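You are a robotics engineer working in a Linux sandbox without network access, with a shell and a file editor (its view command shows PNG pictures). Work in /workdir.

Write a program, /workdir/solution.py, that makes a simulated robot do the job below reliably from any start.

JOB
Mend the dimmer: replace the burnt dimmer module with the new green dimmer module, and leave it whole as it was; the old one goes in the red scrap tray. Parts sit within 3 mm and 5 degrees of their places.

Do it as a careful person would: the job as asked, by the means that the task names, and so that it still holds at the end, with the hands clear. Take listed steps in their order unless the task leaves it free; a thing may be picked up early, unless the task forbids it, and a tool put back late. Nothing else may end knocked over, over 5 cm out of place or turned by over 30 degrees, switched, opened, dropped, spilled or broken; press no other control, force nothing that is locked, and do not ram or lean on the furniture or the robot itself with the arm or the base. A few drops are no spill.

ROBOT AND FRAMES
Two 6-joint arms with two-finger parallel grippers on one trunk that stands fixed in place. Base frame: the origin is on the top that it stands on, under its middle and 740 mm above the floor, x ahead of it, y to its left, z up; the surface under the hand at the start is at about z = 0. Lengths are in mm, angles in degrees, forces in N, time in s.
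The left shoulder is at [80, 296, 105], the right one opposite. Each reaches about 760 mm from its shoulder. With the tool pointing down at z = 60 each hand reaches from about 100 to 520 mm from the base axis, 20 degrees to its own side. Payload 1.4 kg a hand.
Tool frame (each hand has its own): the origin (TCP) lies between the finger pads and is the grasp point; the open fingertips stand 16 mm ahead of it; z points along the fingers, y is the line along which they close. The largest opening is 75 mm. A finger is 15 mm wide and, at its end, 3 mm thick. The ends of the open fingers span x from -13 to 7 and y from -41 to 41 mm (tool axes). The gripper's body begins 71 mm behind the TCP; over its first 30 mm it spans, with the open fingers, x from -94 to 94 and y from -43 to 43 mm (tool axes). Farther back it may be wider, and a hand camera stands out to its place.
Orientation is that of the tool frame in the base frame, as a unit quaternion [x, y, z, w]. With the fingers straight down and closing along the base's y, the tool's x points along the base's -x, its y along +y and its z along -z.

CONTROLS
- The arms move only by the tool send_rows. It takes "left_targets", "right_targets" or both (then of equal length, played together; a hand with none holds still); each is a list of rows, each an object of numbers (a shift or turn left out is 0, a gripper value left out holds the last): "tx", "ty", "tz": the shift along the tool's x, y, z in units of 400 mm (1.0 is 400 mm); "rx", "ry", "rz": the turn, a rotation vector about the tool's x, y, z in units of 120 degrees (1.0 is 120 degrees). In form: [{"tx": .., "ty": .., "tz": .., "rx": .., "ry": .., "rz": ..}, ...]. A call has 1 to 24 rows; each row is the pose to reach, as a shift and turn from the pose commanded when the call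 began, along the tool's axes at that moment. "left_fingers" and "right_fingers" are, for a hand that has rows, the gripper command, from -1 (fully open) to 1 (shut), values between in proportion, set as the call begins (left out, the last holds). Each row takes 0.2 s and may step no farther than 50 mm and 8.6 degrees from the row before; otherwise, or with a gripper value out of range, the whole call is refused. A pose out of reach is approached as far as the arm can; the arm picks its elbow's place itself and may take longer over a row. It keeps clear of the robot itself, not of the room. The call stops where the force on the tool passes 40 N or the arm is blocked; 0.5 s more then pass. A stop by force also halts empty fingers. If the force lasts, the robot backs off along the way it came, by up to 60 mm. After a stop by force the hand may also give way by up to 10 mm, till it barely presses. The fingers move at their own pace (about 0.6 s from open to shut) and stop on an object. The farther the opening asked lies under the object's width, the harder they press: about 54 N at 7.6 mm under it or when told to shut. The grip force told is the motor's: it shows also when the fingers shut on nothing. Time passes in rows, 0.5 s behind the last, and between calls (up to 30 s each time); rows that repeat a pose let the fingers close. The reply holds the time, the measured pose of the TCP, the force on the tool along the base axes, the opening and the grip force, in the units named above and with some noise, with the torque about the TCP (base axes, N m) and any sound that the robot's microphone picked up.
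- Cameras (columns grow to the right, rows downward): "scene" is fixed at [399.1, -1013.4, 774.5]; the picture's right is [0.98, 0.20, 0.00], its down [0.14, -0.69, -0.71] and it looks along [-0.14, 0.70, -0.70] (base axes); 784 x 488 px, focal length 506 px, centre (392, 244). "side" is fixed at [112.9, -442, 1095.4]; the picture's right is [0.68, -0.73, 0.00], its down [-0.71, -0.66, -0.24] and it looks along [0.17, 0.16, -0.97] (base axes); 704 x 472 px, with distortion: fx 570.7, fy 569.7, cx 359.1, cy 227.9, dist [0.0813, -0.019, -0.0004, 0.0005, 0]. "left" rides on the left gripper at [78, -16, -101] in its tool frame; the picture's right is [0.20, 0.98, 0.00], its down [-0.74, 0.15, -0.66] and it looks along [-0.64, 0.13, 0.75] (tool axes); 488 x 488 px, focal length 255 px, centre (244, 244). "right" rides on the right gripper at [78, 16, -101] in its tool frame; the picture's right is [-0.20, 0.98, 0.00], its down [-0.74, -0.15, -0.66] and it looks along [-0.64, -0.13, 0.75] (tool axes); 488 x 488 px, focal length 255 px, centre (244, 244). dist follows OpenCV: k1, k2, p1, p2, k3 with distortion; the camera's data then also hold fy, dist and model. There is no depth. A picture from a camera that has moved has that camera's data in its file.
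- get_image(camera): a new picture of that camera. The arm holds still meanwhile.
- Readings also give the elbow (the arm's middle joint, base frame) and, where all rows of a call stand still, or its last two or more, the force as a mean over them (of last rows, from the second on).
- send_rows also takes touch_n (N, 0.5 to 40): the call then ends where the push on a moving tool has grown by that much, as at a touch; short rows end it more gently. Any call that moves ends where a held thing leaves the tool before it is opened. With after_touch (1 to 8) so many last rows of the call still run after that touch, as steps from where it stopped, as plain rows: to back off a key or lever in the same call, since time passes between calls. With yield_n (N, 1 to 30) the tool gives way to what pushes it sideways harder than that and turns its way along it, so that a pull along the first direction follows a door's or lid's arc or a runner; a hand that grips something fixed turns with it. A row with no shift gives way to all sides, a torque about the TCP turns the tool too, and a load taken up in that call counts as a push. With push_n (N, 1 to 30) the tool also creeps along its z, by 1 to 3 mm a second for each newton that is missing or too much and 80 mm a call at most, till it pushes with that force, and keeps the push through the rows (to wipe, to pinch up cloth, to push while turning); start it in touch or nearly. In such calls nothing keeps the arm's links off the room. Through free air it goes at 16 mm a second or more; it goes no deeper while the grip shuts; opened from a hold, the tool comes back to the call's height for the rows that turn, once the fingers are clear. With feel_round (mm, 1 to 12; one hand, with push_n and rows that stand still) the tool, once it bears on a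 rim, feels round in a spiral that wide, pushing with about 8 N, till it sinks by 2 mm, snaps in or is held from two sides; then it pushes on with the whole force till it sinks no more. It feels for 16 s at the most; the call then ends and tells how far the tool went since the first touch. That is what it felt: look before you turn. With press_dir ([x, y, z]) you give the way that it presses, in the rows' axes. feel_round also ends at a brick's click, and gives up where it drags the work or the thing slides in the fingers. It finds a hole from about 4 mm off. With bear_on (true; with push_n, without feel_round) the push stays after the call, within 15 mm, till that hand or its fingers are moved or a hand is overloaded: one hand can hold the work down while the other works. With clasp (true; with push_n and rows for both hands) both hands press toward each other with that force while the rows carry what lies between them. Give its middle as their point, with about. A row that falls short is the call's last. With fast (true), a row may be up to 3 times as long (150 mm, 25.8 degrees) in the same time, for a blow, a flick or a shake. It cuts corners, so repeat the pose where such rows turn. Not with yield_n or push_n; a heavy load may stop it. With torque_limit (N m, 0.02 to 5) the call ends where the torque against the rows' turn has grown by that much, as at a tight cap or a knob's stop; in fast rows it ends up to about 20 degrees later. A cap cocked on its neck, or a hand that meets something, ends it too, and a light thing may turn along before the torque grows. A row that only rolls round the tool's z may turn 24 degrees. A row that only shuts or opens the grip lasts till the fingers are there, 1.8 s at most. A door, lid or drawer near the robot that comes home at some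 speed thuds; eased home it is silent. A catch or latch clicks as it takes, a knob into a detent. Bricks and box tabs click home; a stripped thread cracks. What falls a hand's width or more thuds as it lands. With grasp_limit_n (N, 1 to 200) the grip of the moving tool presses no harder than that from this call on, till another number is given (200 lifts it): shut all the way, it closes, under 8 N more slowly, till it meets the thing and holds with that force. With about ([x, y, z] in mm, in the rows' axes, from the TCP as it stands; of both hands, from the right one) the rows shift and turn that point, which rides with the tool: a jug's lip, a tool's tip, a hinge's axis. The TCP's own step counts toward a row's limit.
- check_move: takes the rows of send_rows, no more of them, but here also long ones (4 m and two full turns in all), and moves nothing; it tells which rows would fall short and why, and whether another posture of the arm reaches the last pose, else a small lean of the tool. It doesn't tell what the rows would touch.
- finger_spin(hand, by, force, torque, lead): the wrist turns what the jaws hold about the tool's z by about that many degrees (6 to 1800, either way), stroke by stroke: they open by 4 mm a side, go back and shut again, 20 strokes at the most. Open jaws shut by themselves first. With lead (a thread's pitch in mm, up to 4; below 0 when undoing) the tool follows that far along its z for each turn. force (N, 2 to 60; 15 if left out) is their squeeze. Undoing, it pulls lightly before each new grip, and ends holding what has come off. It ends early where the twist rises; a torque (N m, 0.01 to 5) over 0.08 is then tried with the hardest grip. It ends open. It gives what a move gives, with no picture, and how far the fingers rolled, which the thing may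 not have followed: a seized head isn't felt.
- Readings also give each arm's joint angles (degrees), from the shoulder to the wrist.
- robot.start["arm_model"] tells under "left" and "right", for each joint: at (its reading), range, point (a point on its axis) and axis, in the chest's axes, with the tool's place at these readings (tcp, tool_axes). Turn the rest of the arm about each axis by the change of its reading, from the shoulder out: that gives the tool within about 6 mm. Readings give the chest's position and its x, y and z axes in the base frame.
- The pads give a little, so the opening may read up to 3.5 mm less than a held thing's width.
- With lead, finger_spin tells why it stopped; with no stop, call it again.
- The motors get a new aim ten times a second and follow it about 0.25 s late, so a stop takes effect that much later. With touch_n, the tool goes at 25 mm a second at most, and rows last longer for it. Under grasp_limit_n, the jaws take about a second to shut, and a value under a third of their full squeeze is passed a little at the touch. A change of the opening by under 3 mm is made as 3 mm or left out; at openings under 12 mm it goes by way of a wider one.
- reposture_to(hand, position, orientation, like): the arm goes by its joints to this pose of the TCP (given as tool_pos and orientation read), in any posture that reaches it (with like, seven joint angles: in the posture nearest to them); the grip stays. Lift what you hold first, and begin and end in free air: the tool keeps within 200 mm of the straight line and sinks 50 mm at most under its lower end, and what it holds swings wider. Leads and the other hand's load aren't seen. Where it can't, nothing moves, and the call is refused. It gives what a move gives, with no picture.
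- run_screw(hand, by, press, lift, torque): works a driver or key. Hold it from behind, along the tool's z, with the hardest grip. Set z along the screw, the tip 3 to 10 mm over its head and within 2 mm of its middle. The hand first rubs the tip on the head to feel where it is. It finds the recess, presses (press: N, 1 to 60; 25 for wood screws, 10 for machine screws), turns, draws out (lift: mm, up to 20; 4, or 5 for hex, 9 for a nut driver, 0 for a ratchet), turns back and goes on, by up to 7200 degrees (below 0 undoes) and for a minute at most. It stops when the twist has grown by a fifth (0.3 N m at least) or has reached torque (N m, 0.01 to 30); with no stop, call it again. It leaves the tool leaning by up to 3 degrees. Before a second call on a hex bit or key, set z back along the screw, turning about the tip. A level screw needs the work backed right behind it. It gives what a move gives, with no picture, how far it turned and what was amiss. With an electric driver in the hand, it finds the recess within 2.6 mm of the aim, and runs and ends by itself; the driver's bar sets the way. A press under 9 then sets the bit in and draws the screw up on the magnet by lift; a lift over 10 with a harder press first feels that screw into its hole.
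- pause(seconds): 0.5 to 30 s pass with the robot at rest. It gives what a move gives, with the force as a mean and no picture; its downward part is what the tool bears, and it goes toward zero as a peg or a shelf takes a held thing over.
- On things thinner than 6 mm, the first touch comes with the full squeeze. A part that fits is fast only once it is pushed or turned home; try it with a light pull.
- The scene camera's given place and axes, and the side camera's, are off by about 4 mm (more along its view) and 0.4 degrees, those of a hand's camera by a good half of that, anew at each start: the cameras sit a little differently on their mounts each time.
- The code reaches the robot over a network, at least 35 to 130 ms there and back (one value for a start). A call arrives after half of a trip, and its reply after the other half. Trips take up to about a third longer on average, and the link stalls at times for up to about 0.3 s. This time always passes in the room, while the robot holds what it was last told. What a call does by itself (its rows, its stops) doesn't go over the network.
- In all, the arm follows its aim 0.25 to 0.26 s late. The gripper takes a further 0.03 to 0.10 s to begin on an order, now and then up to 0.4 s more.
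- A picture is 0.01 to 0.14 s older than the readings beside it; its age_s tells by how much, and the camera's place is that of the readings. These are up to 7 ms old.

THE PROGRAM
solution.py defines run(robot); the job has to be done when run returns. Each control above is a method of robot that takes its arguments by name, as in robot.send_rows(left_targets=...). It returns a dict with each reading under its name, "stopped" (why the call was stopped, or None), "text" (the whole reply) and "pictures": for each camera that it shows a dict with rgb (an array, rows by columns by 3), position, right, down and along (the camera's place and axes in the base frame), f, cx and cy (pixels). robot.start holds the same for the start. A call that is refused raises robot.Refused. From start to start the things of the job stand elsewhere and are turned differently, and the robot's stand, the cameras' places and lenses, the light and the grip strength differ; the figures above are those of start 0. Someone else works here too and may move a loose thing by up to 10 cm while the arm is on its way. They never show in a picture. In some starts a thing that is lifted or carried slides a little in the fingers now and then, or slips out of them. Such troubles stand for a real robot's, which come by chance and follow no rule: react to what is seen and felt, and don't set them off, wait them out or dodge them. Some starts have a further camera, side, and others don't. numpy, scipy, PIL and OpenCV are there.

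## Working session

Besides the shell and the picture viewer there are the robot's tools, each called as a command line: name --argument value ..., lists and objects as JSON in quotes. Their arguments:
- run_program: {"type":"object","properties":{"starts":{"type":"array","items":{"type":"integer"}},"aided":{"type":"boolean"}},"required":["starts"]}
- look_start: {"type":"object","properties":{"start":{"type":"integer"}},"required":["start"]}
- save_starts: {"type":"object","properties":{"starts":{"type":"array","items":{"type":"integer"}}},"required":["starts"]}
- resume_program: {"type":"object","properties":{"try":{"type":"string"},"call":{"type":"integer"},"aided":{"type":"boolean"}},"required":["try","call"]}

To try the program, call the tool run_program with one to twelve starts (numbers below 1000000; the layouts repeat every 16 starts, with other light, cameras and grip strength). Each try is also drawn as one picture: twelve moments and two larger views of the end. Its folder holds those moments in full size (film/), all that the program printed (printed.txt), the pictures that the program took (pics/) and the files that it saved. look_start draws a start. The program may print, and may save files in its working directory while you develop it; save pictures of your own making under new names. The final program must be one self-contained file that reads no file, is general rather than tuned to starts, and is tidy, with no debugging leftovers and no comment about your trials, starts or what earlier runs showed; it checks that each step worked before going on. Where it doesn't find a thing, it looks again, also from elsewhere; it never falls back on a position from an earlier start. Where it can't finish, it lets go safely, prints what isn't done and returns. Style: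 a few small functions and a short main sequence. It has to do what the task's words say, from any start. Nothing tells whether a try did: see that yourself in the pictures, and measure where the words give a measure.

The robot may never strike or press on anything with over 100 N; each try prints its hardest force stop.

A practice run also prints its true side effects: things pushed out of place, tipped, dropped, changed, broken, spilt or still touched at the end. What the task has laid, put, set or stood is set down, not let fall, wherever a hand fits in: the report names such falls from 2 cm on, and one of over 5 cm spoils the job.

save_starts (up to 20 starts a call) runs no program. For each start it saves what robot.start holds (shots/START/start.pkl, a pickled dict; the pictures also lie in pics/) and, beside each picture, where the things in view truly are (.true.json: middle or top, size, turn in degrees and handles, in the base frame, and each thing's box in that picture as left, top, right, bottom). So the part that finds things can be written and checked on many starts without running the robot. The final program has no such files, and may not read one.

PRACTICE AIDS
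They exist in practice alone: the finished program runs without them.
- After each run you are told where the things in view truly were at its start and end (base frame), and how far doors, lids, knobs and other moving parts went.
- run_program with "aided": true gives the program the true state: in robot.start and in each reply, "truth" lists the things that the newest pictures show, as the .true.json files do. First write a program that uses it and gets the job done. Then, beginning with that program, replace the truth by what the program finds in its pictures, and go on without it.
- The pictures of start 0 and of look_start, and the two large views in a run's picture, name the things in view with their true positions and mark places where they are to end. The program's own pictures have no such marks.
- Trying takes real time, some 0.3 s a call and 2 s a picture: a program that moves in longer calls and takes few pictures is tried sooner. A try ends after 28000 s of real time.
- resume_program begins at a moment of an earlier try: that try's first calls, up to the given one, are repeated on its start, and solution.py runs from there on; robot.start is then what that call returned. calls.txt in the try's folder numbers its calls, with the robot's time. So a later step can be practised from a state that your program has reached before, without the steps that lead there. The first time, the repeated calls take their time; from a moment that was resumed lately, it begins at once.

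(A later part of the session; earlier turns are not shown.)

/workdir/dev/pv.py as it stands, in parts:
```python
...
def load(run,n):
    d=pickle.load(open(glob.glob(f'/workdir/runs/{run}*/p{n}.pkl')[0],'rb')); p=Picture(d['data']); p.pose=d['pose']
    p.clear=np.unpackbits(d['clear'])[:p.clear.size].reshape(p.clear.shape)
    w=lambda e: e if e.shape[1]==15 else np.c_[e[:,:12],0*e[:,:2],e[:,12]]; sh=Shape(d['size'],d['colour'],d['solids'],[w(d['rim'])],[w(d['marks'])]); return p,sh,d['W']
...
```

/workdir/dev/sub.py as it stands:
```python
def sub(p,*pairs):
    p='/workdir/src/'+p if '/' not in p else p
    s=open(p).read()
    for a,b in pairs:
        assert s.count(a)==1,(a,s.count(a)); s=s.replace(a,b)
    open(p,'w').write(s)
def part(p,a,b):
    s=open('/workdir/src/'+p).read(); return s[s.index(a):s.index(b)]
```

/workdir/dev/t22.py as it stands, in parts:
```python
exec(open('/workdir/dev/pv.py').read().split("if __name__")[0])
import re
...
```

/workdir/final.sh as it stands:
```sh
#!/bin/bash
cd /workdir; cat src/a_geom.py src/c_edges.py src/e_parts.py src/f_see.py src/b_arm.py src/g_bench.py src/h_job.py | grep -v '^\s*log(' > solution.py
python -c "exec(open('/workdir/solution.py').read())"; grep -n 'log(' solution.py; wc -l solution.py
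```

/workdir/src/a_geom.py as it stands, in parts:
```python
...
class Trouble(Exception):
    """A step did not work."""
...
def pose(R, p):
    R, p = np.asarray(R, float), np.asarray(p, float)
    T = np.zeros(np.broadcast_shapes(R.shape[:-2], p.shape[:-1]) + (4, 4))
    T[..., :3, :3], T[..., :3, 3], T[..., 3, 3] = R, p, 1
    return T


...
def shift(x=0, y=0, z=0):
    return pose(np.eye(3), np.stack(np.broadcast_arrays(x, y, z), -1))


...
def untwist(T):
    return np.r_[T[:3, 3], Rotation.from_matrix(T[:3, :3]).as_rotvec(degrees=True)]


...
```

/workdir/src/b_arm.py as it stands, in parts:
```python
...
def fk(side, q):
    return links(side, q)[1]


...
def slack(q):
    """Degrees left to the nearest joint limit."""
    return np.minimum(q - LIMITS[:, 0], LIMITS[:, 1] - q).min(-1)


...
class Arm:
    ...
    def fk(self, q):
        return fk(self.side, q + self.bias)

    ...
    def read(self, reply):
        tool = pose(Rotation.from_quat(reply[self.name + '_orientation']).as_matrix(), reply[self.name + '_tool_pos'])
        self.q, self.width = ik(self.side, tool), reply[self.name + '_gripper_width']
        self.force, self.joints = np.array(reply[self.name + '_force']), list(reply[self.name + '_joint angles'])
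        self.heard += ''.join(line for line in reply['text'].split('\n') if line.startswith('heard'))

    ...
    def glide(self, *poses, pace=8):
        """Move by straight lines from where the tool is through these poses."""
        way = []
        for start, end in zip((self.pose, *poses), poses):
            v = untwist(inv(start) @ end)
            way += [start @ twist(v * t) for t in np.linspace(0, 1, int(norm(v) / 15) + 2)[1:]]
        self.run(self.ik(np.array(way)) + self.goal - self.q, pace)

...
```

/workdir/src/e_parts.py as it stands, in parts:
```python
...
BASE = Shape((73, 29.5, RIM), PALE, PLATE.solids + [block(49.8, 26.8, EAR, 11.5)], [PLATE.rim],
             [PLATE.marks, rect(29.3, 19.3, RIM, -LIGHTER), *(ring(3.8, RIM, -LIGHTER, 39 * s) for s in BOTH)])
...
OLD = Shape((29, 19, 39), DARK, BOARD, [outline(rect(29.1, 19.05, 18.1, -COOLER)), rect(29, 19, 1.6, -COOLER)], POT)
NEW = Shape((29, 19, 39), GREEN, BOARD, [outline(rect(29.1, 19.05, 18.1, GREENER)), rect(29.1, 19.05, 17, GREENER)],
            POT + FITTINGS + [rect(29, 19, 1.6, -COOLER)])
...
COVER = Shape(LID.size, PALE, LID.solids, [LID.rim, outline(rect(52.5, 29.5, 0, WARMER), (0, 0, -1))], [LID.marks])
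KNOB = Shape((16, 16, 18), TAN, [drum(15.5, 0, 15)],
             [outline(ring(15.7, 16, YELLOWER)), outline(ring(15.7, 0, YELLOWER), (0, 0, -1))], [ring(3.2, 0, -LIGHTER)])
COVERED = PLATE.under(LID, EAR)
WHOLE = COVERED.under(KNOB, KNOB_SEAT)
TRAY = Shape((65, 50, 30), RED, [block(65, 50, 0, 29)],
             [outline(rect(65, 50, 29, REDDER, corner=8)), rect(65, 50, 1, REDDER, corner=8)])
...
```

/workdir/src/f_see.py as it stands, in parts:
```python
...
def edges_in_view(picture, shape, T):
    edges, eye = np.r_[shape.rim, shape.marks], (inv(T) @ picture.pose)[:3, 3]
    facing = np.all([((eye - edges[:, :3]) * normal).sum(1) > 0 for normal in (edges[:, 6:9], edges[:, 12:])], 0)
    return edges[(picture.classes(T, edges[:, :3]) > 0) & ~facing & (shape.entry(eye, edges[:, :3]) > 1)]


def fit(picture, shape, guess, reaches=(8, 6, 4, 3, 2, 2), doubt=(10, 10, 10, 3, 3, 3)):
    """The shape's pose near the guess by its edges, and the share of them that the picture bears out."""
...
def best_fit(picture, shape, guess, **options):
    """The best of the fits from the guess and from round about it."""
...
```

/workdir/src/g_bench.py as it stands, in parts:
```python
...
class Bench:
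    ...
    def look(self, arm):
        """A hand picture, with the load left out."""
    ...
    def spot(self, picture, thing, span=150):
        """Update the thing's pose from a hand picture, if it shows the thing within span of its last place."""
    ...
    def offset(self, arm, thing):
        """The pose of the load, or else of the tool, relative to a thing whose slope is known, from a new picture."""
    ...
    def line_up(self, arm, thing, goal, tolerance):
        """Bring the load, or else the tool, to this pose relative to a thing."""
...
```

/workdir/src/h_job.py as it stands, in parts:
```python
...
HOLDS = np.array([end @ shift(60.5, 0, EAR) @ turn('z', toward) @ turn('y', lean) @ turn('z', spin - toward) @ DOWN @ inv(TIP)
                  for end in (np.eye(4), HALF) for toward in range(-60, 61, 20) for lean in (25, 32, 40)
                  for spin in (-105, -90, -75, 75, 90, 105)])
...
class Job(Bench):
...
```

```bash
cd /workdir; ./final.sh | tail -1; sed -n 1,42p runs/084_start352/log.txt | cut -c1-170; echo ------; sed -n 1,24p runs/084_start24/log.txt | cut -c1-200
```

```text
1389 solution.py
STEP find the things  call 2 t 1.6
  travel left spread 20 least 21.82 ends 21.82 high 0.0 
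  travel right spread 20 least 29.63 ends 29.63 high 0.0 
survey leaflet 0.53 [517.75 -21.46   0.     0.     0.   -59.4 ] 
survey scrap tray 0.37 [166.38  -8.43   0.     0.     0.   -14.94] 
survey dimmer 0.38 [594.36 556.73   0.     0.     0.   174.68] 
survey new module 0.6 [ 257.42 -341.13    0.      0.      0.    145.41] 
explore left [-60  25  76  77   0   0] 0.1 
  travel left spread 20 least 21.62 ends 21.62 high 0.0 
explore left [-60 -10 118  70   0   0] 0.25 
  travel left spread 20 least 27.76 ends 27.76 high 0.0 
STEP take the knob off  call 12 t 32.9
trouble: the dimmer is not to be seen
    at call 12
  travel left spread 20 least 33.03 ends 33.03 high 0.0 
  spot dimmer 0.62 [454.9   10.66 -12.02  -0.03  -1.27 122.17] [p0]
  travel left spread 20 least 33.03 ends 33.03 high 0.0 
  spot dimmer 0.0 [175.85 129.44   9.64  -1.47   0.21 174.79] [p1]
  travel left spread 0 least 23.67 ends 27.76 high 0.0 
  spot dimmer 0.23 [-114.99  373.18  -16.75   -0.32   -0.14 -136.5 ] [p2]
  travel left spread 20 least 21.82 ends 21.82 high 0.0 
  travel right spread 20 least 29.52 ends 29.52 high 0.0 
  spot dimmer 0.5 [ 408.91  122.      1.99   -3.74    9.79 -142.23] [p3]
  travel right spread 20 least 29.63 ends 29.63 high 0.0 
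  travel left spread 20 least 21.66 ends 21.66 high 0.0 
  spot dimmer 0.33 [ 453.11   77.88  -28.76    1.51   -0.87 -151.4 ] [p4]
  travel left spread 20 least 21.82 ends 21.82 high 0.0 
  travel right spread 20 least 29.57 ends 29.57 high 0.0 
  spot dimmer 0.33 [484.3  -90.81   4.38   1.31   0.13 115.78] [p5]
  travel right spread 20 least 27.76 ends 27.76 high 0.0 
  spot dimmer 0.02 [ 157.34 -125.82    2.21    0.32    0.1   174.3 ] [p6]
  travel right spread 20 least 33.09 ends 33.09 high 0.0 
  spot dimmer 0.8 [452.81 -71.08  16.27  -0.19   0.06 111.6 ] [p7]
  travel right spread 20 least 33.0 ends 33.0 high 0.0 
  spot dimmer 0.99 [ 618.49 -216.68    0.56    0.88   -6.29 -168.13] [p8]
choose dimmer [(8, 'right'), (-5, 'right')] 
  travel right spread 0 least -64.31 ends -30 high 0.0 
trouble: no clear way for the right arm
    at call 39
choose dimmer [(10, 'right'), (2, 'right')] 
  travel right spread 0 least -64.31 ends -30 high 0.0 
trouble: no clear way for the right arm
------
STEP find the things  call 2 t 1.7
  travel left spread 20 least 29.63 ends 29.63 high 0.0 
      !! 3 send_rows [] stopped in row 4 (left hand): the arm was blocked; the commanded pose is now the measured one
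  stop [ 0.4 -0.3  0. ] [-0.03  0.   -0.    0.   -0.12 -0.02] 
trouble: the left arm was stopped: stopped in row 4 (left hand): the arm was blocked; the commanded pose is now the measured one
    at call 3
  travel left spread 20 least 22.66 ends 24.28 high 0.0 
  travel right spread 20 least 29.63 ends 29.63 high 0.0 
survey leaflet 0.18 [  62.67 -627.28    0.      0.      0.    136.04] 
survey scrap tray 0.12 [188.86  36.27   0.    -0.    -0.   -97.86] 
survey dimmer 0.66 [ 340.17 -210.68    0.     -0.     -0.   -112.29] 
survey new module 0.75 [ 393.87 -434.66    0.      0.      0.    -61.94] 
explore left [-60  25  76  77   0   0] 0.54 
  travel left spread 20 least 29.52 ends 29.52 high 0.0 
  travel left spread 20 least 29.63 ends 29.63 high 0.0 
      !! 14 send_rows [] stopped in row 18 (left hand): the arm was blocked (hand on something outside); the commanded pose is now the measured one
  stop [-0.3 -0.9  0. ] [-0.33  0.42 -0.44  0.37  1.54 -0.07] 
trouble: the left arm was stopped: stopped in row 18 (left hand): the arm was blocked (hand on something outside); the commanded pose is now the measured one
    at call 14
  travel left spread 20 least 28.74 ends 29.63 high 0.0 
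survey leaflet 0.28 [572.76 -39.36   0.     0.     0.   -45.87] 
survey scrap tray 0.33 [191.22  33.39   0.     0.     0.   -32.63] 
survey dimmer 0.47 [ 341.41 -209.33    0.      0.      0.     67.76] 
survey new module 0.19 [  67.56 -526.6     0.      0.      0.    -38.81] 
```

```bash
cd /workdir && sed -n 1,60p runs/084_start512/log.txt | cut -c1-150; echo ...; sed -n 95,106p runs/084_start512/log.txt | cut -c1-170;  echo ...; sed -n 186,232p runs/084_start512/log.txt | cut -c1-150
```

```text
STEP find the things  call 2 t 1.6
  travel left spread 20 least 21.82 ends 21.82 high 0.0 
  travel right spread 20 least 29.63 ends 29.63 high 0.0 
survey leaflet 0.49 [526.57 -29.65   0.     0.     0.   -59.58] 
survey scrap tray 0.67 [172.37 -13.72   0.     0.     0.   -15.52] 
survey dimmer 0.63 [ 447.21 -557.51    0.      0.      0.    108.16] 
survey new module 0.79 [ 270.46 -354.8     0.      0.      0.    136.5 ] 
STEP take the knob off  call 7 t 16.1
choose dimmer [(-162, 'right'), (53, 'right'), (48, 'right'), (35, 'right')] 
  travel right spread 20 least 21.69 ends 21.69 high 0.0 
  spot dimmer 0.99 [ 459.88 -552.76    1.63   -1.4    -2.23  105.73] [p0]
  learn right 1.12 [  0.57 -13.53   1.63  -2.27  -0.15  -2.42] [-0.26  0.1   0.    0.94 -1.21 -1.29] 
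station right 3000 9.92 2.46 [210. 150. 120.] False [ 0.6  -0.22 -0.77] 
station left 3000 22.0 17.69 [ 240. -180.   60.] False [-0.64 -0.   -0.77] 
choose dimmer [(-154, 'right'), (13, 'right'), (8, 'right'), (-5, 'right')] 
  travel right spread 20 least 18.62 ends 18.62 high 0.0 
  spot dimmer 0.98 [ 449.48 -555.61    0.1     0.09   -0.53  106.34] [p1]
  learn right 0.08 [ 0.62 -0.24  0.1  -0.32 -0.33 -0.02] [-0.21  0.11  0.    0.91 -1.41 -1.34] 
  offset 0.98 [   1.38   -0.21   52.51 -177.23    0.17   30.76] [ 0.3 -0.1 -0.7] [p2]
    miss [-1.46 -0.2   0.01 -0.14 -0.31 -0.09] 
take dimmer right 58.2 [ 1.61  0.72  1.5   0.11 -0.07  0.07] 
  held dimmer 0.88 [ 7.6  -0.13 25.81] [-0.72  0.13  0.19 -0.25  0.02 -0.03] 
park dimmer 65.57 32.0 [ 390. -540.    0.    0.    0.   60.] 
  travel right spread 20 least 33.35 ends 35.0 high 0.0 
  lower [ 0.87 -2.8   7.66] [ 0.4  0.1 -1.2] 
  lower [ 0.66 -2.2   1.38] [-0.1  0.4 -0.9] 
  lower [ 0.46 -2.2   0.78] [ 3.2 -0.2  5.4] 
choose dimmer [(63, 'right'), (-65, 'right'), (56, 'right'), (-100, 'right'), (-5, 'right'), (-114, 'right'), (-127, 'right')] 
  travel right spread 20 least 18.92 ends 18.92 high 0.0 
  spot dimmer 0.99 [ 388.03 -540.22   -0.03    0.97    0.57   59.3 ] [p3]
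  learn right 0.47 [-0.16  2.98 -0.03  1.07  0.01 -0.85] [-0.21  0.06  0.    0.48 -1.35 -1.72] 
  offset 0.96 [ -0.34   1.52  51.6    0.54 179.95   0.32] [ 0.1 -0.2  0.9] [p4]
    miss [-0.35 -1.51 -1.4   0.2   0.05 -0.34] 
take dimmer right 58.2 [ 1.68  0.03 -0.42 -0.01  0.42  0.56] 
  held dimmer 0.96 [-0.66 -0.41 28.57] [-1.23 -0.4   0.84 -0.15 -0.11 -0.16] 
  travel right spread 12 least 28.26 ends 28.26 high 0.08 
  lower [ 0.07 -0.12  3.91] [-0.1 -0.3 -1.3] 
  lower [0.27 0.68 1.5 ] [ 1.7 -1.   5.9] 
  travel right spread 20 least 19.99 ends 19.99 high 0.0 
  travel left spread 20 least 13.62 ends 13.62 high 0.0 
  travel left spread 20 least 10.75 ends 10.75 high 0.0 
  spot dimmer 0.65 [ 235.89 -222.74    1.5    -8.71   -0.76   59.49] [p5]
  travel left spread 20 least 6.7 ends 6.7 high 0.0 
  spot dimmer 0.98 [ 238.63 -210.97   16.52   -8.75   -1.64   60.18] [p6]
  learn left 7.03 [-26.46 -14.81  16.52  -8.02   2.82   0.37] [ 1.38  1.46  0.    5.13 -0.01 -1.56] 
  travel left spread 20 least 42.11 ends 42.11 high 0.0 
  offset 0.91 [  68.75   -1.82   43.08  -88.91 -114.75   31.67] [-0.3 -0.5  0.8] [p7]
    miss [ 1.24  2.48 -0.65  0.37 -0.31 -0.39] 
  spot dimmer 0.56 [ 226.59 -218.41  -34.05    0.05    4.3    59.88] [p8]
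trouble: the holding hand is not on the base's ear
    at call 64
station right 3000 8.53 5.22 [240. 150.  90.] False [ 0.6   0.22 -0.77] 
station left 3000 20.59 26.59 [ 231.78 -180.35   63.35] True [-0.64 -0.   -0.77] 
  travel left spread 12 least 11.03 ends 11.03 high 0.0 
  travel left spread 20 least 11.03 ends 11.03 high 0.0 
  spot dimmer 0.88 [ 230.74 -182.43    1.82   -1.15   -0.37   63.08] [p9]
  learn left 0.49 [-2.32 -0.01  1.82 -1.12  0.27 -0.27] [ 1.5   1.58  0.    5.43 -0.01 -1.87] 
  offset 0.91 [  68.02    0.97   42.13  -88.62 -114.85   32.06] [0.3 1.  1.4] [p10]
    miss [-1.45  1.73 -1.87  0.1  -0.09 -0.27] 
  spot dimmer 0.58 [ 227.11 -213.83  -32.56    0.5     3.78   60.78] [p11]
...
take dimmer left 58.2 [ 1.93 -0.22  2.54  0.21  0.13 -0.19] 
  held dimmer 0.78 [13.74  0.03 22.11] [-1.24 -0.03 -0.19  0.46  0.34 -0.4 ] 
  travel left spread 20 least 15.9 ends 15.9 high 0.0 
  lower [ 2.11 -2.28  5.98] [ 1.8 -4.4 -0.7] 
  lower [ 2.49 -3.03  4.73] [ 0.5 -2.2  0. ] 
  lower [ 3.25 -3.87  3.61] [ 2.  -3.2  1.8] 
      !! 143 send_rows [] stopped in row 5 (left hand): the arm was blocked; the commanded pose is now the measured one
  stop [ 0.6  0.  -0.2] [ 0.13  0.47  0.75 -0.31  0.97 -0.18] 
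trouble: the left arm was stopped: stopped in row 5 (left hand): the arm was blocked; the commanded pose is now the measured one
    at call 143
station right 3000 8.01 21.92 [240. 150.  90.] False [ 0.6   0.22 -0.77] 
station left 3000 1.3 11.0 [ 330. -150.  -60.] False [ 0.49 -0.41 -0.77] 
...
park new module 28.59 -1.75 [ 300. -120.    0.    0.    0.  180.] 
  travel right spread 20 least 35.0 ends 35.0 high 0.0 
  lower [-0.03 -3.41  2.25] [-0.7  0.9  1. ] 
  lower [ 0.46 -3.41  0.35] [0.1 0.7 5.5] 
choose new module [(-16, 'left'), (-99, 'left'), (8, 'left'), (-7, 'left'), (-67, 'left'), (-24, 'right'), (11, 'right'), (-3, 'right'), (-73, 'right'
  travel right spread 20 least 28.58 ends 28.68 high 0.0 
  spot new module 1.0 [ 299.84 -122.2     1.06   -0.89    0.06 -179.8 ] [p36]
  learn right 0.23 [-0.71 -0.86  1.06 -0.04 -0.57 -0.19] [ 0.89  0.12  0.    0.23 -2.1  -2.48] 
  offset 0.97 [   1.22    0.76   50.99 -177.44   -0.25   30.07] [ 0.6 -0.2  0.7] [p37]
    miss [-1.15  0.76  0.39 -0.   -0.76  0.16] 
take new module right 37.0 [ 1.7   0.71 -0.66 -0.8   0.38 -0.6 ] 
  held new module 0.76 [ 6.54 -0.1  26.79] [-1.02  0.08 -0.4  -0.78 -0.6   1.11] 
park new module 41.34 -1.75 [ 300. -120.    0.    0.    0.  180.] 
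  travel right spread 20 least 20.37 ends 20.37 high 0.0 
  held new module 0.74 [ 6.63 -0.03 26.44] [ 0.2  -0.07  0.3  -0.07  0.2   0.16] 
  spot dimmer 1.0 [256.87 149.54   3.33   1.78   0.04  88.79] [p38]
  learn right 3.6 [  2.54 -15.19   3.33   1.16  -1.11  -1.08] [ 1.49  0.26  0.    0.58 -2.43 -2.44] 
  travel right spread 20 least 15.08 ends 15.08 high 0.0 
  held new module 0.69 [ 6.44 -0.02 26.74] [-0.29 -0.01 -0.22 -0.03  0.06 -0.32] 
  offset 1.0 [ -3.8   -0.59  18.18  10.12  13.23 178.58] [ 0.  -0.2  0.4] [p39]
    miss [-0.56  2.24  3.56  0.58  0.57  0.1 ] 
  held new module 0.68 [ 6.64 -0.02 26.48] [ 0.28 -0.    0.18  0.07 -0.11  0.06] 
  offset 1.0 [  -4.24   -2.43   18.98   -9.95  -14.44 -179.13] [1.2 3.1 0.3] [p40]
    miss [-1.06  0.35  3.08 -0.19  0.39 -0.5 ] 
  held new module 0.77 [ 6.77 -0.23 26.28] [ 0.2   0.21  0.14  0.5   0.11 -0.03] 
  offset 0.99 [   8.32    7.11   12.78    0.97   -0.87 -179.53] [-0.9  0.9  3.4] [p41]
  travel right spread 20 least 1.19 ends 1.19 high 0.0 
  held new module 0.7 [ 6.63 -0.11 26.56] [-0.24 -0.12 -0.22 -0.35 -0.03  0.08] 
  offset 1.0 [ -7.18  -4.93  15.9   10.43  12.9  178.49] [0.  0.2 0.7] [p42]
    miss [-2.09 -0.27  6.44  0.79  0.78  0.17] 
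  held new module 0.68 [ 6.61 -0.09 26.51] [-0.   -0.02  0.06 -0.05  0.09 -0.05] 
  offset 1.0 [ -3.59  -2.46  23.26   8.95  14.35 178.83] [1.  3.2 1.4] [p43]
    miss [ 0.61  1.1  -1.58 -0.14 -0.2  -0.07] 
  held new module 0.79 [ 5.91 -0.01 27.26] [-0.91 -0.07 -0.47 -0.55  1.27  0.17] 
  offset 1.0 [   9.02    3.15   12.52    3.32   -0.1  -179.28] [0.8 2.2 6.2] [p44]
  travel right spread 20 least 5.24 ends 5.24 high 0.0 
  held new module 0.7 [ 6.37 -0.1  26.83] [ 0.57  0.08  0.26  0.45 -1.01 -0.2 ] 
  offset 1.0 [ -7.29  -4.79  15.13  12.18  13.49 178.2 ] [1.7 4.4 0.6] [p45]
    miss [-1.97  0.02  7.22  0.4   1.92  0.24] 
  held new module 0.7 [ 6.38 -0.13 26.67] [0.07 0.03 0.15 0.06 0.12 0.01] 
  offset 1.0 [ -4.41  -4.8   23.17   7.31  14.08 178.99] [2.  3.1 1.1] [p46]
    miss [-0.15 -1.18 -1.04  0.04 -1.26 -0.07] 
  held new module 0.75 [ 6.59 -0.09 26.44] [ 0.27 -0.04  0.15  0.07  0.04  0.04] 
  offset 0.99 [   7.58    6.7    12.83    1.19   -0.76 -179.37] [1.3 3.7 4.7] [p47]
  travel right spread 20 least 2.46 ends 2.46 high 0.0 
  held new module 0.72 [ 6.22 -0.03 26.82] [-0.47 -0.05 -0.24 -0.31  0.29  0.04] 
  offset 1.0 [ -6.69  -5.31  16.17  10.1   12.96 178.66] [1.5 2.1 1.6] [p48]
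```

```bash
cd /workdir && cat dev/pv.py | head -20; python dev/pv.py 084_start352 8 7 && cp v/m.png v/a.png; python dev/pv.py 084_start512 7 8 11 40 41 46 && python - <<'E'
import cv2,numpy as np
a,b=cv2.imread('/workdir/v/a.png'),cv2.imread('/workdir/v/m.png'); print(a.shape,b.shape)
w=max(a.shape[1],b.shape[1]); pad=lambda x:cv2.copyMakeBorder(x,0,0,0,w-x.shape[1],0)
im=np.vstack([pad(b),pad(a)]); s=min(1,1300/max(im.shape[:2])); cv2.imwrite('/workdir/v/m.png',cv2.resize(im,None,fx=s,fy=s,interpolation=cv2.INTER_AREA))
E
```

```text
"""pv.py run n n ... : draws saved fits"""
exec(open('/workdir/dev/lib.py').read())
def load(run,n):
    d=pickle.load(open(glob.glob(f'/workdir/runs/{run}*/p{n}.pkl')[0],'rb')); p=Picture(d['data']); p.pose=d['pose']
    p.clear=np.unpackbits(d['clear'])[:p.clear.size].reshape(p.clear.shape)
    w=lambda e: e if e.shape[1]==15 else np.c_[e[:,:12],0*e[:,:2],e[:,12]]; sh=Shape(d['size'],d['colour'],d['solids'],[w(d['rim'])],[w(d['marks'])]); return p,sh,d['W']
if __name__=='__main__':
    ims=[]
    for n in sys.argv[2:]:
        p,sh,W=load(sys.argv[1],n)
        full=np.ascontiguousarray((p.data['rgb']*(.6+.4*p.clear[...,None])).astype('u1')[...,::-1]); cv2.putText(full,n,(5,25),0,.8,(255,255,255),2)
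        try: z=draw(p,sh,W,488)
        except Exception: z=0*full
        ims+=[full,z]
    sheet(ims,4)
(488, 1952, 3) (1464, 1952, 3)
```

View /workdir/v/m.png

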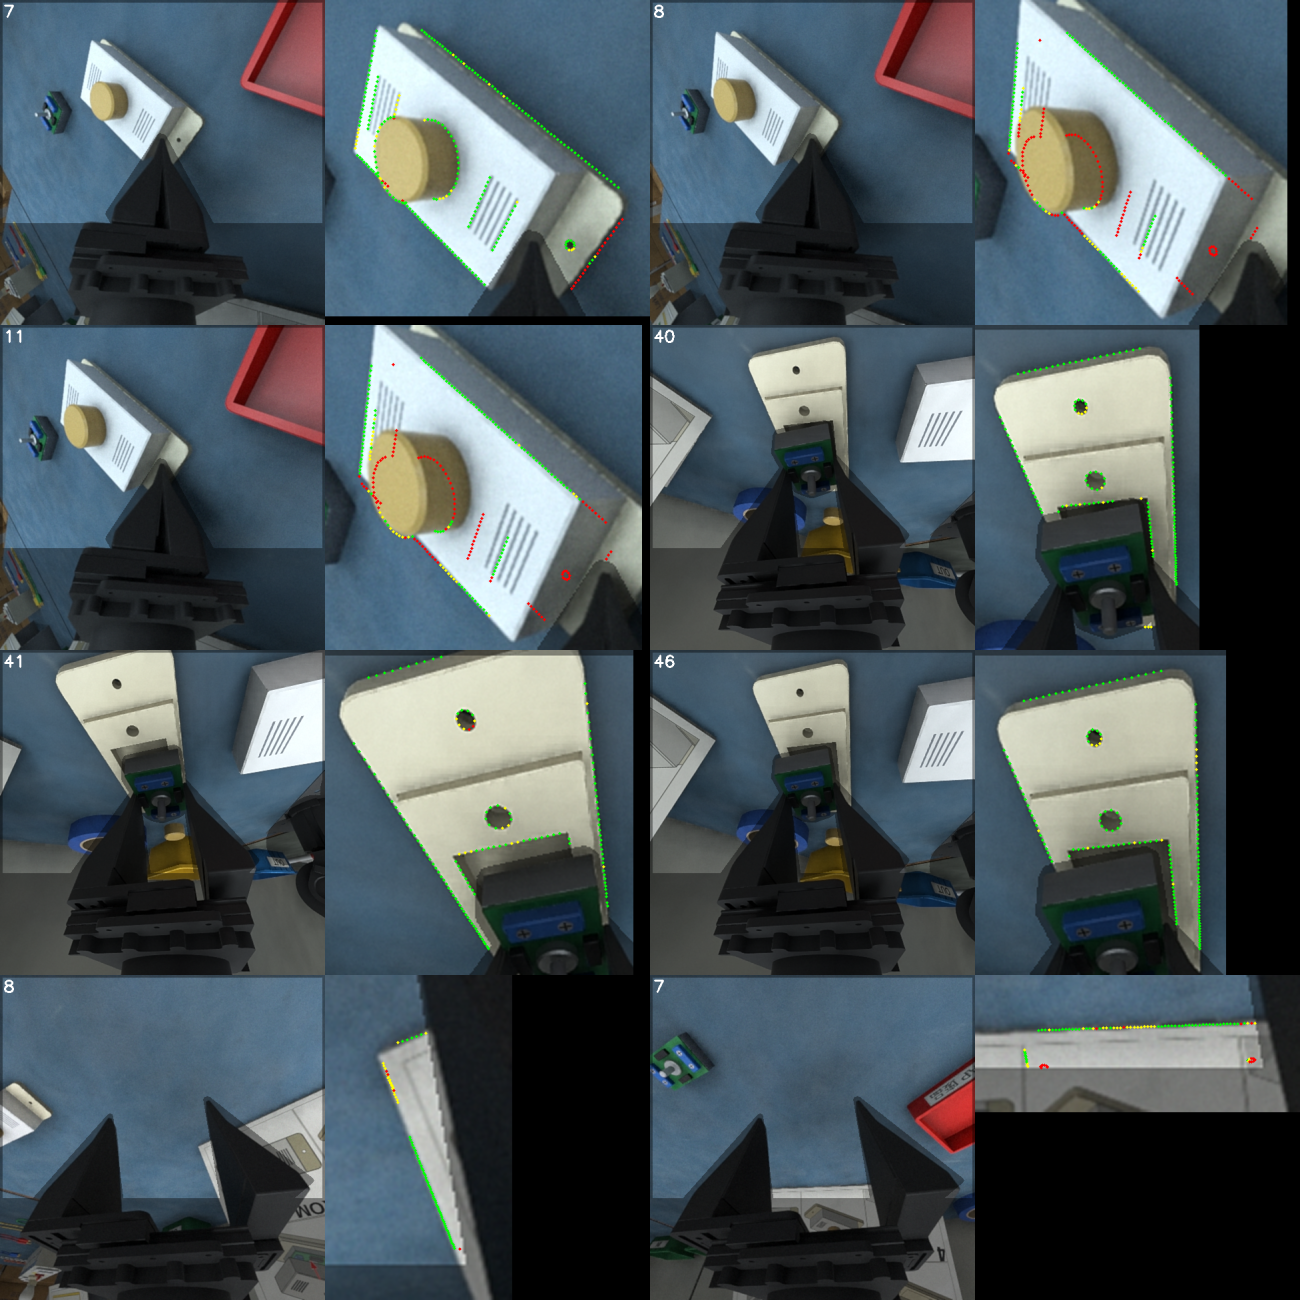

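```bash
cd /workdir && ls runs/084_start512/state*; sed -n 60,94p runs/084_start512/log.txt | cut -c1-130 | grep -v travel; cat > /tmp/t10.py <<'E'
exec(open('/workdir/dev/pv.py').read().replace("__name__=='__main__'","0"))
import base64,zlib
st=sorted(int(f.split('state')[1][:-4]) for f in glob.glob('/workdir/runs/084_start512/state*.txt'))
for n,c in zip((8,11),[c for c in st if c>=64]):
    s=pickle.loads(zlib.decompress(base64.b64decode(open(f'/workdir/runs/084_start512/state{c}.txt').read())))
    p,sh,W=load('084_start512',n); G=s['things']['dimmer']['pose']; a=s['arms'][0]; tool=fk(1,a['q']+a['bias'])
    print('ear by guess',untwist(inv(G)@tool))
    hold=HOLDS[np.argmin([norm(untwist(inv(h)@inv(G)@tool)[3:]) for h in HOLDS])]; print('hold',untwist(hold))
    for name,g in (('world',G),('hold',tool@inv(hold)),('mixed',shift(*(tool-G@hold)[:3,3])@G)):
        for r in ((8,6,4,3,2,2),(12,8,6,4,3,2,2)):
            T,sh_=fit(p,WHOLE,g,r); print(name,r[0],round(sh_,2),untwist(inv(G)@T),(inv(T)@tool-hold)[:3,3])
E
python /tmp/t10.py
```

```text
runs/084_start512/state100.txt
runs/084_start512/state118.txt
runs/084_start512/state143.txt
runs/084_start512/state196.txt
runs/084_start512/state2.txt
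runs/084_start512/state215.txt
runs/084_start512/state244.txt
runs/084_start512/state345.txt
runs/084_start512/state424.txt
runs/084_start512/state497.txt
runs/084_start512/state64.txt
runs/084_start512/state7.txt
runs/084_start512/state82.txt
  spot dimmer 0.58 [ 227.11 -213.83  -32.56    0.5     3.78   60.78] [p11]
trouble: the holding hand is not on the base's ear
    at call 82
station right 3000 9.92 6.93 [210. 150. -60.] False [-0.6   0.22 -0.77] 
station left 3000 21.09 21.59 [ 231.75 -179.29   63.56] True [-0.64 -0.   -0.77] 
  spot dimmer 0.89 [ 233.26 -179.6     0.71   -0.65   -0.41   63.78] [p12]
  learn left 0.21 [ 0.4  -1.49  0.71 -0.73 -0.01  0.22] [ 1.5   1.66  0.    5.6  -0.09 -2.  ] 
  offset 0.92 [  70.09    0.22   42.29  -88.34 -115.     32.01] [-0.6  0.   0.7] [p13]
    miss [-0.35  0.48 -0.42  0.07 -0.07 -0.03] 
  spot dimmer 0.5 [ 234.16 -207.39  -36.63    1.13   -1.28   62.86] [p14]
trouble: the holding hand is not on the base's ear
    at call 100
station right 3000 8.53 8.36 [240. 150.  90.] False [ 0.6   0.22 -0.77] 
station left 3000 20.72 17.23 [ 231.11 -178.9    63.69] True [-0.64 -0.   -0.77] 
  spot dimmer 0.89 [ 229.84 -180.29    0.02   -0.39   -0.2    63.49] [p15]
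  learn left 0.1 [-1.8   0.52  0.02 -0.42  0.03 -0.2 ] [ 1.57  1.67  0.    5.72 -0.11 -2.07] 
  offset 0.93 [  68.63    1.16   41.05  -88.56 -114.94   31.9 ] [-1.5  0.   0.2] [p16]
    miss [-1.34  0.55 -2.31  0.2  -0.12 -0.17] 
  spot dimmer 0.48 [ 215.68 -237.22  -34.25    0.55    3.57   60.96] [p17]
trouble: the holding hand is not on the base's ear
    at call 118
station right 3000 6.94 29.28 [210. 150. 120.] False [ 0.5  -0.18 -0.85] 
station left 3000 15.49 37.93 [ 390. -180.  150.] False [-0.5  -0.18 -0.85] 
choose dimmer [(58, 'left'), (86, 'left'), (77, 'left'), (40, 'right'), (24, 'right'), (37, 'right'), (-13, 'right')] 
  spot dimmer 0.97 [ 228.84 -181.89    3.44   -1.04    0.21   63.73] [p18]
  learn left 0.63 [-4.01  0.54  3.44 -0.74  0.69 -0.07] [ 1.71  1.84  0.    6.06 -0.12 -2.01] 
  offset 0.86 [ -2.86   3.06  52.26 171.52  -0.45 -53.74] [1.  0.3 1. ] [p19]
    miss [ 1.94  3.05 -2.23  0.16 -0.21 -0.35] 
  offset 0.92 [   0.72    0.86   50.73 -171.47    0.09   53.67] [ 0.2 -0.9  0.7] [p20]
    miss [-1.88  0.85 -1.46 -0.33 -0.24  0.04] 
ear by guess [  69.26   10.01    8.86  -89.57 -114.27   30.68]
hold [  70.78    0.     20.26  -88.27 -115.03   32.13]
world 8 0.3 [ 2.19  3.88  0.6   1.06 -0.57 -1.39] [ -3.8    7.9  -12.79]
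world 12 0.31 [ 2.84  4.    1.08  0.65 -0.84 -1.23] [ -4.4    7.52 -13.54]
hold 8 0.92 [ -1.27  13.93 -12.87   1.99  -1.02  -1.19] [ 0.19 -1.71  0.3 ]
hold 12 0.93 [ -1.27  13.92 -12.87   1.98  -1.02  -1.19] [ 0.19 -1.71  0.31]
mixed 8 0.92 [ -1.28  13.92 -12.87   1.98  -1.02  -1.19] [ 0.19 -1.71  0.31]
mixed 12 0.92 [ -1.28  13.92 -12.87   1.97  -1.02  -1.19] [ 0.19 -1.72  0.3 ]
ear by guess [  69.66   10.29   11.16  -88.92 -114.41   28.99]
hold [  70.78    0.     20.26  -88.27 -115.03   32.13]
world 8 0.29 [-0.91  2.47  0.27  0.3   0.82 -1.84] [-0.67 10.15 -8.41]
world 12 0.3 [ 3.    3.67  2.72  1.24 -0.73 -1.2 ] [ -4.18   8.18 -12.83]
hold 8 0.94 [ -0.33  12.88 -11.09   1.88  -1.26  -0.97] [-0.3  -0.7   0.51]
hold 12 0.94 [ -0.33  12.88 -11.09   1.88  -1.26  -0.97] [-0.3  -0.69  0.51]
mixed 8 0.94 [ -0.34  12.87 -11.1    1.86  -1.26  -0.97] [-0.29 -0.69  0.52]
mixed 12 0.94 [ -0.34  12.87 -11.1    1.86  -1.25  -0.97] [-0.29 -0.69  0.52]
```

```bash
cd /workdir && sed -n '/def hold/,/def let_go/p;/def insert/,/def snap/p' src/h_job.py; sed -n '/def spot/,/def views/p' src/g_bench.py; cat res.sh /tmp/rec.py /tmp/mt.py; grep -n "STEP" runs/084_start512/log.txt; grep -A0 "offset" runs/084_start512/log.txt | awk '{print}' | tail -75 | python -c "
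import sys,re
for l in sys.stdin:
    v=[float(x) for x in re.findall(r'-?\d+\.\d*',l)]
    if len(v)>6 and v[3]<15: print(v[1:7],v[7:10])"
```

```text
    def hold(self):
        """Press the base down by an ear, after moving the dimmer to where that can be done."""
        if self.holder and self.holder.force[2] > 12:
            return
        self.let_go()
        if self.home is None:
            self.inspect(self.dimmer)
            self.home = level(self.dimmer.pose)
        place, arm, hold = self.station()
        if self.carrier(self.dimmer) or self.astray(place) > 1:
            self.move(self.dimmer, place)
        self.use(arm)
        self.travel(arm, level(self.dimmer.pose) @ HOVER @ hold)
        arm.grip(0)
        self.locate(arm, self.dimmer, HOVER @ hold)
        self.descend(arm, self.dimmer, shift(z=-2) @ hold)
        for force in (6, 18, 25, 26):
            arm.press(force)
        self.holder, self.ear = arm, inv(self.dimmer.pose) @ arm.pose
        if not self.spot(self.look(arm), self.dimmer, 30) or norm((inv(self.dimmer.pose) @ arm.pose - hold)[:3, 3]) > 7:
            raise Trouble("the holding hand is not on the base's ear")
        log('hold', untwist(inv(hold) @ inv(self.dimmer.pose) @ arm.pose), arm.force)
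        self.ear = inv(self.dimmer.pose) @ arm.pose

    def let_go(self):
    def insert(self, arm, way, tolerance, entered):
        """Line the load up at the first pose of the way, follow the rest, and try again until it has entered."""
        bias = np.zeros(2)
        for _ in range(8):
            self.line_up(arm, self.dimmer, shift(*bias) @ way[0], tolerance)
            arm.glide(*self.dimmer.pose @ shift(*bias) @ way[1:] @ inv(arm.held), pace=3)
            reached = self.offset(arm, self.dimmer)
            if reached[2, 3] < entered:
                return
            bias = (bias - .4 * reached[:2, 3]).clip(-1.5, 1.5)
            arm.relax()
        raise Trouble(f'the {arm.load.name} does not go in')

    def snap(self, arm):
    def spot(self, picture, thing, span=150):
        """Update the thing's pose from a hand picture, if it shows the thing within span of its last place."""
        reaches = 12, 8, 6, 4, 3, 2, 2
        found, share = fit(picture, thing.shape, thing.pose)
        if share < .88:
            found, share = best_fit(picture, thing.shape, thing.pose, reaches=reaches)
        if share < .88:
            guess, score = search([self.single_out(picture, thing)], thing.shape, thing.pose[:3, 3], (span, span), 12)
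            swivel = heading(inv(guess) @ thing.pose)
            for angle in (swivel, 180 * round(swivel / 180)) * bool(score > .12):
                elsewhere = best_fit(picture, thing.shape, guess @ turn('z', angle), reaches=reaches)
                if elsewhere[1] > share + .1 * (share > .75):
                    found, share = elsewhere
        log('  spot', thing.name, share, untwist(found), picture=(picture, thing.shape, found))
        likely = found[2, 2] > .92 and -20 < found[2, 3] < 55 and outside(self.leaflet, level(found)[None, :3, 3] + (0, 0, 10)) > 0
        enough = .62 if thing.shape is NEW and len(self.around(thing)) > 1 else .75    # its rim is faint against the base
        if share > enough and likely and not mistaken(picture, thing.shape, found):
            thing.pose = found
            return True

    def views(self, arm, thing, tool, offsets):
#!/bin/bash
# res.sh RUN CALL [extra.py] : build a solution that resumes from a snapshot
cd /workdir; echo "STATE = '$(cat runs/$1/state$2.txt)'" > /tmp/state.py; shift 2; ./mk.sh /tmp/state.py "$@"
RECOVER = True
MAX_TROUBLES = 6
1:STEP find the things  call 2 t 1.6
8:STEP take the knob off  call 7 t 16.1
140:STEP take the cover off  call 196 t 422.4
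154:STEP put the burnt module in the tray  call 215 t 463.8
176:STEP fit the new module  call 244 t 519.7
[-5.86, -5.19, 14.78, 10.31, 13.0, 178.38] [2.7, 3.5, -0.6]
[8.32, 4.93, 12.8, 1.59, -0.63, -179.51] [1.0, 2.4, 4.2]
[-6.73, -5.76, 14.27, 10.54, 12.79, 178.36] [1.9, 4.0, 0.2]
[6.8, 5.03, 12.68, 1.09, -1.48, -179.7] [-0.4, 0.3, 3.0]
[7.96, 6.33, 12.72, 1.45, -0.34, -179.12] [0.9, 3.1, 3.7]
[10.42, 7.49, 12.4, 2.09, -0.28, -179.39] [1.7, 3.7, 2.5]
[-7.36, -5.37, 14.7, 11.23, 13.78, 178.44] [0.7, 0.8, -0.4]
[8.26, 6.33, 12.14, 0.7, -0.12, -179.33] [1.0, 3.6, 3.3]
[8.4, 6.97, 12.4, 2.08, 0.48, -179.34] [0.8, 3.0, 3.2]
[7.54, 4.44, 12.59, 1.99, -0.62, -179.28] [1.7, 3.1, 3.8]
[-7.86, -5.76, 14.2, 11.28, 13.75, 178.12] [0.8, 4.1, -0.6]
[6.67, 5.23, 12.26, 1.24, -0.2, -179.46] [0.5, 3.0, 1.5]
[-7.6, -6.09, 14.93, 11.22, 13.84, 178.2] [1.7, 3.3, 0.0]
[7.4, 5.23, 12.41, 2.13, -0.07, -179.25] [0.8, 3.1, 3.6]
[-9.19, -5.79, 13.94, 11.38, 13.92, 178.06] [2.1, 3.8, 0.0]
[6.77, 4.54, 12.52, 1.85, -0.21, -179.48] [0.2, 4.3, 1.2]
[-7.55, -5.35, 14.03, 10.79, 13.22, 178.5] [1.6, 2.7, 0.2]
[8.19, 6.28, 12.0, 1.1, -0.21, -179.46] [1.5, 3.5, 1.7]
```

```bash
cd /workdir && python - <<'E'
exec(open('dev/sub.py').read())
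sub('h_job.py',('''        self.holder, self.ear = arm, inv(self.dimmer.pose) @ arm.pose
        if not self.spot(self.look(arm), self.dimmer, 30) or norm((inv(self.dimmer.pose) @ arm.pose - hold)[:3, 3]) > 7:
            raise Trouble("the holding hand is not on the base's ear")
        log('hold', untwist(inv(hold) @ inv(self.dimmer.pose) @ arm.pose), arm.force)
        self.ear = inv(self.dimmer.pose) @ arm.pose
''','''        found, share = best_fit(self.look(arm), self.dimmer.shape, arm.pose @ inv(hold))
        self.holder, self.ear = arm, inv(found) @ arm.pose
        log('hold', share, untwist(inv(hold) @ self.ear), arm.force, picture=(arm.picture, self.dimmer.shape, found))
        if share < .75 or norm((self.ear - hold)[:3, 3]) > 7:
            raise Trouble("the holding hand is not on the base's ear")
'''))
sub('g_bench.py',('''                if elsewhere[1] > share + .1 * (share > .75):
''','''                sliver = len(edges_in_view(picture, thing.shape, elsewhere[0])) < len(thing.shape.rim) / 4
                if elsewhere[1] > share + .1 * (share > .75) and not sliver:
'''))
E
cat > /tmp/stepwise.py <<'E'
def _ins(self, arm, way, tolerance, entered):
    self.line_up(arm, self.dimmer, way[0], tolerance)
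    G=self.dimmer.pose
    print('q',arm.q,'slack',slack(arm.q),'goal-q',arm.goal-arm.q)
    for w in way[1:]:
        arm.glide(G @ w @ inv(arm.held), pace=3)
        print('WANT',untwist(w),'read',untwist(inv(G)@arm.pose@arm.held),'goal-q',arm.goal-arm.q)
        self.offset(arm,self.dimmer); self.dimmer.pose=G
    raise Enough
Job.insert=_ins
E
./res.sh 084_start512 244 /tmp/stepwise.py; python - <<'E'
exec(open('/workdir/dev/pv.py').read().replace("__name__=='__main__'","0"))
p,sh,W=load('084_start352',8); print(len(edges_in_view(p,sh,W)),len(sh.rim))
for n,s in dict(BASE=BASE,WHOLE=WHOLE,COVERED=COVERED,NEW=NEW,OLD=OLD,KNOB=KNOB,COVER=COVER,TRAY=TRAY).items(): print(n,len(s.rim),len(s.marks),end='; ')
E
```

```text
81 502
BASE 344 134; WHOLE 502 188; COVERED 502 84; NEW 176 316; OLD 176 32; KNOB 94 10; COVER 316 64; TRAY 396 0; 
```

resume_program --try "084_start512" --call 244 --aided true

```text
start 512: the program ran to its end; ended at 602 s after 50 calls; force stops 0; side effects: dim module is still touched; picture: runs/085_start512/film.png
truly, at the start (base frame, mm): dimmer base middle [454.0, -552.0, 6.0], turned -72.0 degrees; green dimmer module middle [275.0, -348.0, 20.0], turned -43.0 degrees; dimmer cover middle [454.0, -552.0, 21.0], turned -72.0 degrees; dimmer knob middle [454.0, -552.0, 43.0], turned -72.0 degrees; red scrap tray top [175.0, -8.0, 4.0], turned -15.0 degrees; masking tape middle [359.0, 274.0, 13.0], turned 39.0 degrees; bench bin middle [246.0, 416.0, 30.0], turned -47.0 degrees; scrap tray middle [175.0, -8.0, 15.0], turned -15.0 degrees; leaflet middle [530.0, -25.0, 133.0], turned -60.0 degrees
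truly, at the end (base frame, mm): dimmer base middle [261.0, 149.0, 6.0], turned -92.0 degrees; green dimmer module middle [254.0, 158.0, 32.0], turned 88.0 degrees; dimmer cover middle [138.0, 129.0, 13.0], turned -2.0 degrees; dimmer knob middle [262.0, 295.0, 9.0], turned -2.0 degrees; burnt dimmer module middle [172.0, -11.0, 24.0], turned -104.0 degrees; red scrap tray top [175.0, -8.0, 4.0], turned -15.0 degrees; masking tape middle [359.0, 274.0, 13.0], turned 39.0 degrees; scrap tray middle [175.0, -8.0, 15.0], turned -15.0 degrees; bench bin middle [247.0, 416.0, 30.0], turned -46.0 degrees; leaflet middle [530.0, -25.0, 133.0], turned -60.0 degrees; bench bin middle [69.0, 593.0, 30.0], turned -43.0 degrees
stopped early
calls 294 clock 601.8
```

```bash
cd /workdir && tail -n 32 runs/085_start512/log.txt | cut -c1-190
```

```text
  offset 1.0 [ -4.69   0.49  13.78  10.8   13.18 179.03] [ 0.6  3.2 -1.3] [p5]
      true: base [261 149   6] y-92 t0 | green module [258 146  33] y88 t10 | cover [138 129  13] y-2 t0 | knob [262 295   9] y-2 t0 | burnt module [172 -11  24] y-104 t0
    miss [-0.89  3.95  7.83  0.6   0.95 -0.41] 
  held new module 0.74 [ 7.24 -0.2  25.8 ] [-0.24 -0.13 -0.08 -0.37  0.18 -0.04] 
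  offset 1.0 [ -1.92  -4.46  24.8    8.67  13.72 178.7 ] [1.5 3.3 0.1] [p6]
      true: base [261 149   6] y-92 t0 | green module [263 148  44] y87 t10 | cover [138 129  13] y-2 t0 | knob [262 295   9] y-2 t0 | burnt module [172 -11  24] y-104 t0
    miss [ 0.69 -2.58 -2.57  0.27 -0.36  0.11] 
  held new module 0.71 [ 7.44 -0.15 25.51] [ 0.28 -0.05  0.2   0.01 -0.02 -0.01] 
  offset 1.0 [ -4.23  -2.39  21.39   9.41  14.43 178.65] [ 1.1  3.2 -0.6] [p7]
      true: base [261 149   6] y-92 t0 | green module [261 147  41] y87 t11 | cover [138 129  13] y-2 t0 | knob [262 295   9] y-2 t0 | burnt module [172 -11  24] y-104 t0
    miss [-1.31 -0.01  0.7  -0.19  0.11  0.06] 
q [ 67.87  44.18  59.61  59.13   0.1  -18.82] slack 28.867837833892274 goal-q [ 0.12 -0.69 -0.05 -0.27 -0.32  0.01]
WANT [ -2.84  -2.29  14.94   9.25  14.14 178.74] read [ -2.26  -1.08  16.8    8.64  14.5  178.61] goal-q [-0.08 -0.11 -0.69  0.23 -0.14 -0.24]
  held new module 0.73 [ 7.64 -0.22 25.26] [ 0.28  0.07  0.16  0.28 -0.14  0.04] 
  offset 1.0 [ -1.97  -2.2   17.63   9.03  14.88 178.65] [-0.1 -1.6 -0.8] [p8]
      true: base [261 149   6] y-92 t0 | green module [260 149  37] y87 t10 | cover [138 129  13] y-2 t0 | knob [262 295   9] y-2 t0 | burnt module [172 -11  24] y-104 t0
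WANT [  2.16   2.21  14.94   9.25  14.14 178.74] read [  2.56   0.97  19.08   8.2   14.29 178.67] goal-q [ 0.17  0.27 -0.61  0.33 -0.31 -0.09]
  held new module 0.72 [ 7.36 -0.12 25.61] [-0.39 -0.1  -0.22 -0.3   0.14 -0.1 ] 
  offset 1.0 [  3.29  -0.15  19.48   8.13  13.87 178.55] [-1.2 -2.5 -1.4] [p9]
      true: base [261 149   6] y-92 t0 | green module [259 154  39] y87 t10 | cover [138 129  13] y-2 t0 | knob [262 295   9] y-2 t0 | burnt module [172 -11  24] y-104 t0
WANT [  5.04   3.68  10.99   4.65   7.1  179.68] read [   5.99    5.09   13.87   -4.49   -7.6  -179.55] goal-q [-0.06  0.16  0.17 -0.23 -0.02  0.09]
  held new module 0.72 [ 7.7  -0.3  25.22] [ 0.46  0.18  0.25  0.42 -0.18  0.26] 
  offset 1.0 [   6.96    6.16   14.54   -4.76   -8.32 -178.96] [0.5 3.2 1.2] [p10]
      true: base [261 149   6] y-92 t0 | green module [254 157  34] y89 t5 | cover [138 129  13] y-2 t0 | knob [262 295   9] y-2 t0 | burnt module [172 -11  24] y-104 t0
WANT [  7.   5.   7.   0.   0. 180.] read [  7.46   6.22  11.83  -0.61   0.02 179.85] goal-q [-0.07  0.49  0.67 -0.64 -0.06 -0.09]
  held new module 0.75 [ 7.65 -0.07 25.23] [-0.05 -0.23  0.   -0.34  0.1  -0.13] 
  offset 1.0 [  8.72   7.33  12.53  -0.77  -0.49 179.89] [0.9 3.  2.4] [p11]
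      true: base [261 149   6] y-92 t0 | green module [254 158  32] y88 t1 | cover [138 129  13] y-2 t0 | knob [262 295   9] y-2 t0 | burnt module [172 -11  24] y-104 t0
WANT [  7.   5.   2.   0.   0. 180.] read [  7.94   7.65  10.54  -1.02   0.08 179.97] goal-q [-0.22  1.31  0.99 -1.1  -0.15 -0.43]
  held new module 0.74 [ 7.64 -0.27 25.21] [-0.    0.19  0.03  0.3   0.    0.03] 
  offset 0.99 [  8.82   7.08  12.45  -0.94   0.46 179.88] [2.1 1.4 7.5] [p12]
      true: base [261 149   6] y-92 t0 | green module [254 158  32] y88 t2 | cover [138 129  13] y-2 t0 | knob [262 295   9] y-2 t0 | burnt module [172 -11  24] y-104 t0
```

```bash
cd /workdir && python - <<'E'
exec(open('dev/sub.py').read())
sub('h_job.py',('''follow the rest, and try again until it has entered."""
        bias = np.zeros(2)
        for _ in range(8):
''','''follow the rest, and try again, deeper, until it has entered."""
        bias = np.zeros(2)
        for deeper in (0, 3, 6) * 3:
'''),("arm.glide(*self.dimmer.pose @ shift(*bias) @ way[1:] @ inv(arm.held), pace=3)","arm.glide(*self.dimmer.pose @ shift(*bias, -deeper) @ way[1:] @ inv(arm.held), pace=3)"))
E
./res.sh 084_start512 244 /tmp/mt.py
```

```text
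(no output)
```

resume_program --try "084_start512" --call 244

```text
start 512: the program ran to its end; ended at 961 s after 234 calls; force stops 1, the hardest at 44 N; side effects: none; picture: runs/086_start512/film.png
truly, at the start (base frame, mm): dimmer base middle [454.0, -552.0, 6.0], turned -72.0 degrees; green dimmer module middle [275.0, -348.0, 20.0], turned -43.0 degrees; dimmer cover middle [454.0, -552.0, 21.0], turned -72.0 degrees; dimmer knob middle [454.0, -552.0, 43.0], turned -72.0 degrees; red scrap tray top [175.0, -8.0, 4.0], turned -15.0 degrees; masking tape middle [359.0, 274.0, 13.0], turned 39.0 degrees; bench bin middle [246.0, 416.0, 30.0], turned -47.0 degrees; scrap tray middle [175.0, -8.0, 15.0], turned -15.0 degrees; leaflet middle [530.0, -25.0, 133.0], turned -60.0 degrees
truly, at the end (base frame, mm): dimmer base middle [448.0, -558.0, 6.0], turned -75.0 degrees; green dimmer module middle [448.0, -558.0, 24.0], turned 105.0 degrees; dimmer cover middle [448.0, -558.0, 21.0], turned -74.0 degrees; dimmer knob middle [448.0, -558.0, 43.0], turned -74.0 degrees; burnt dimmer module middle [172.0, -11.0, 24.0], turned -104.0 degrees; red scrap tray top [175.0, -8.0, 4.0], turned -15.0 degrees; bench bin middle [240.0, 434.0, 30.0], turned -48.0 degrees; bench bin middle [69.0, 593.0, 30.0], turned -43.0 degrees; masking tape middle [359.0, 274.0, 13.0], turned 39.0 degrees
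L141 fit the knob | trouble: the left arm was stopped: stopped in row 16 (left hand): the force on the tool passed its limit at 44 N (the readings are
L197 put the dimmer back | trouble: the left arm was stopped: stopped in row 7 (left hand): the held thing left the tool; the commanded pose is now the measu
calls 478 clock 961.4
```

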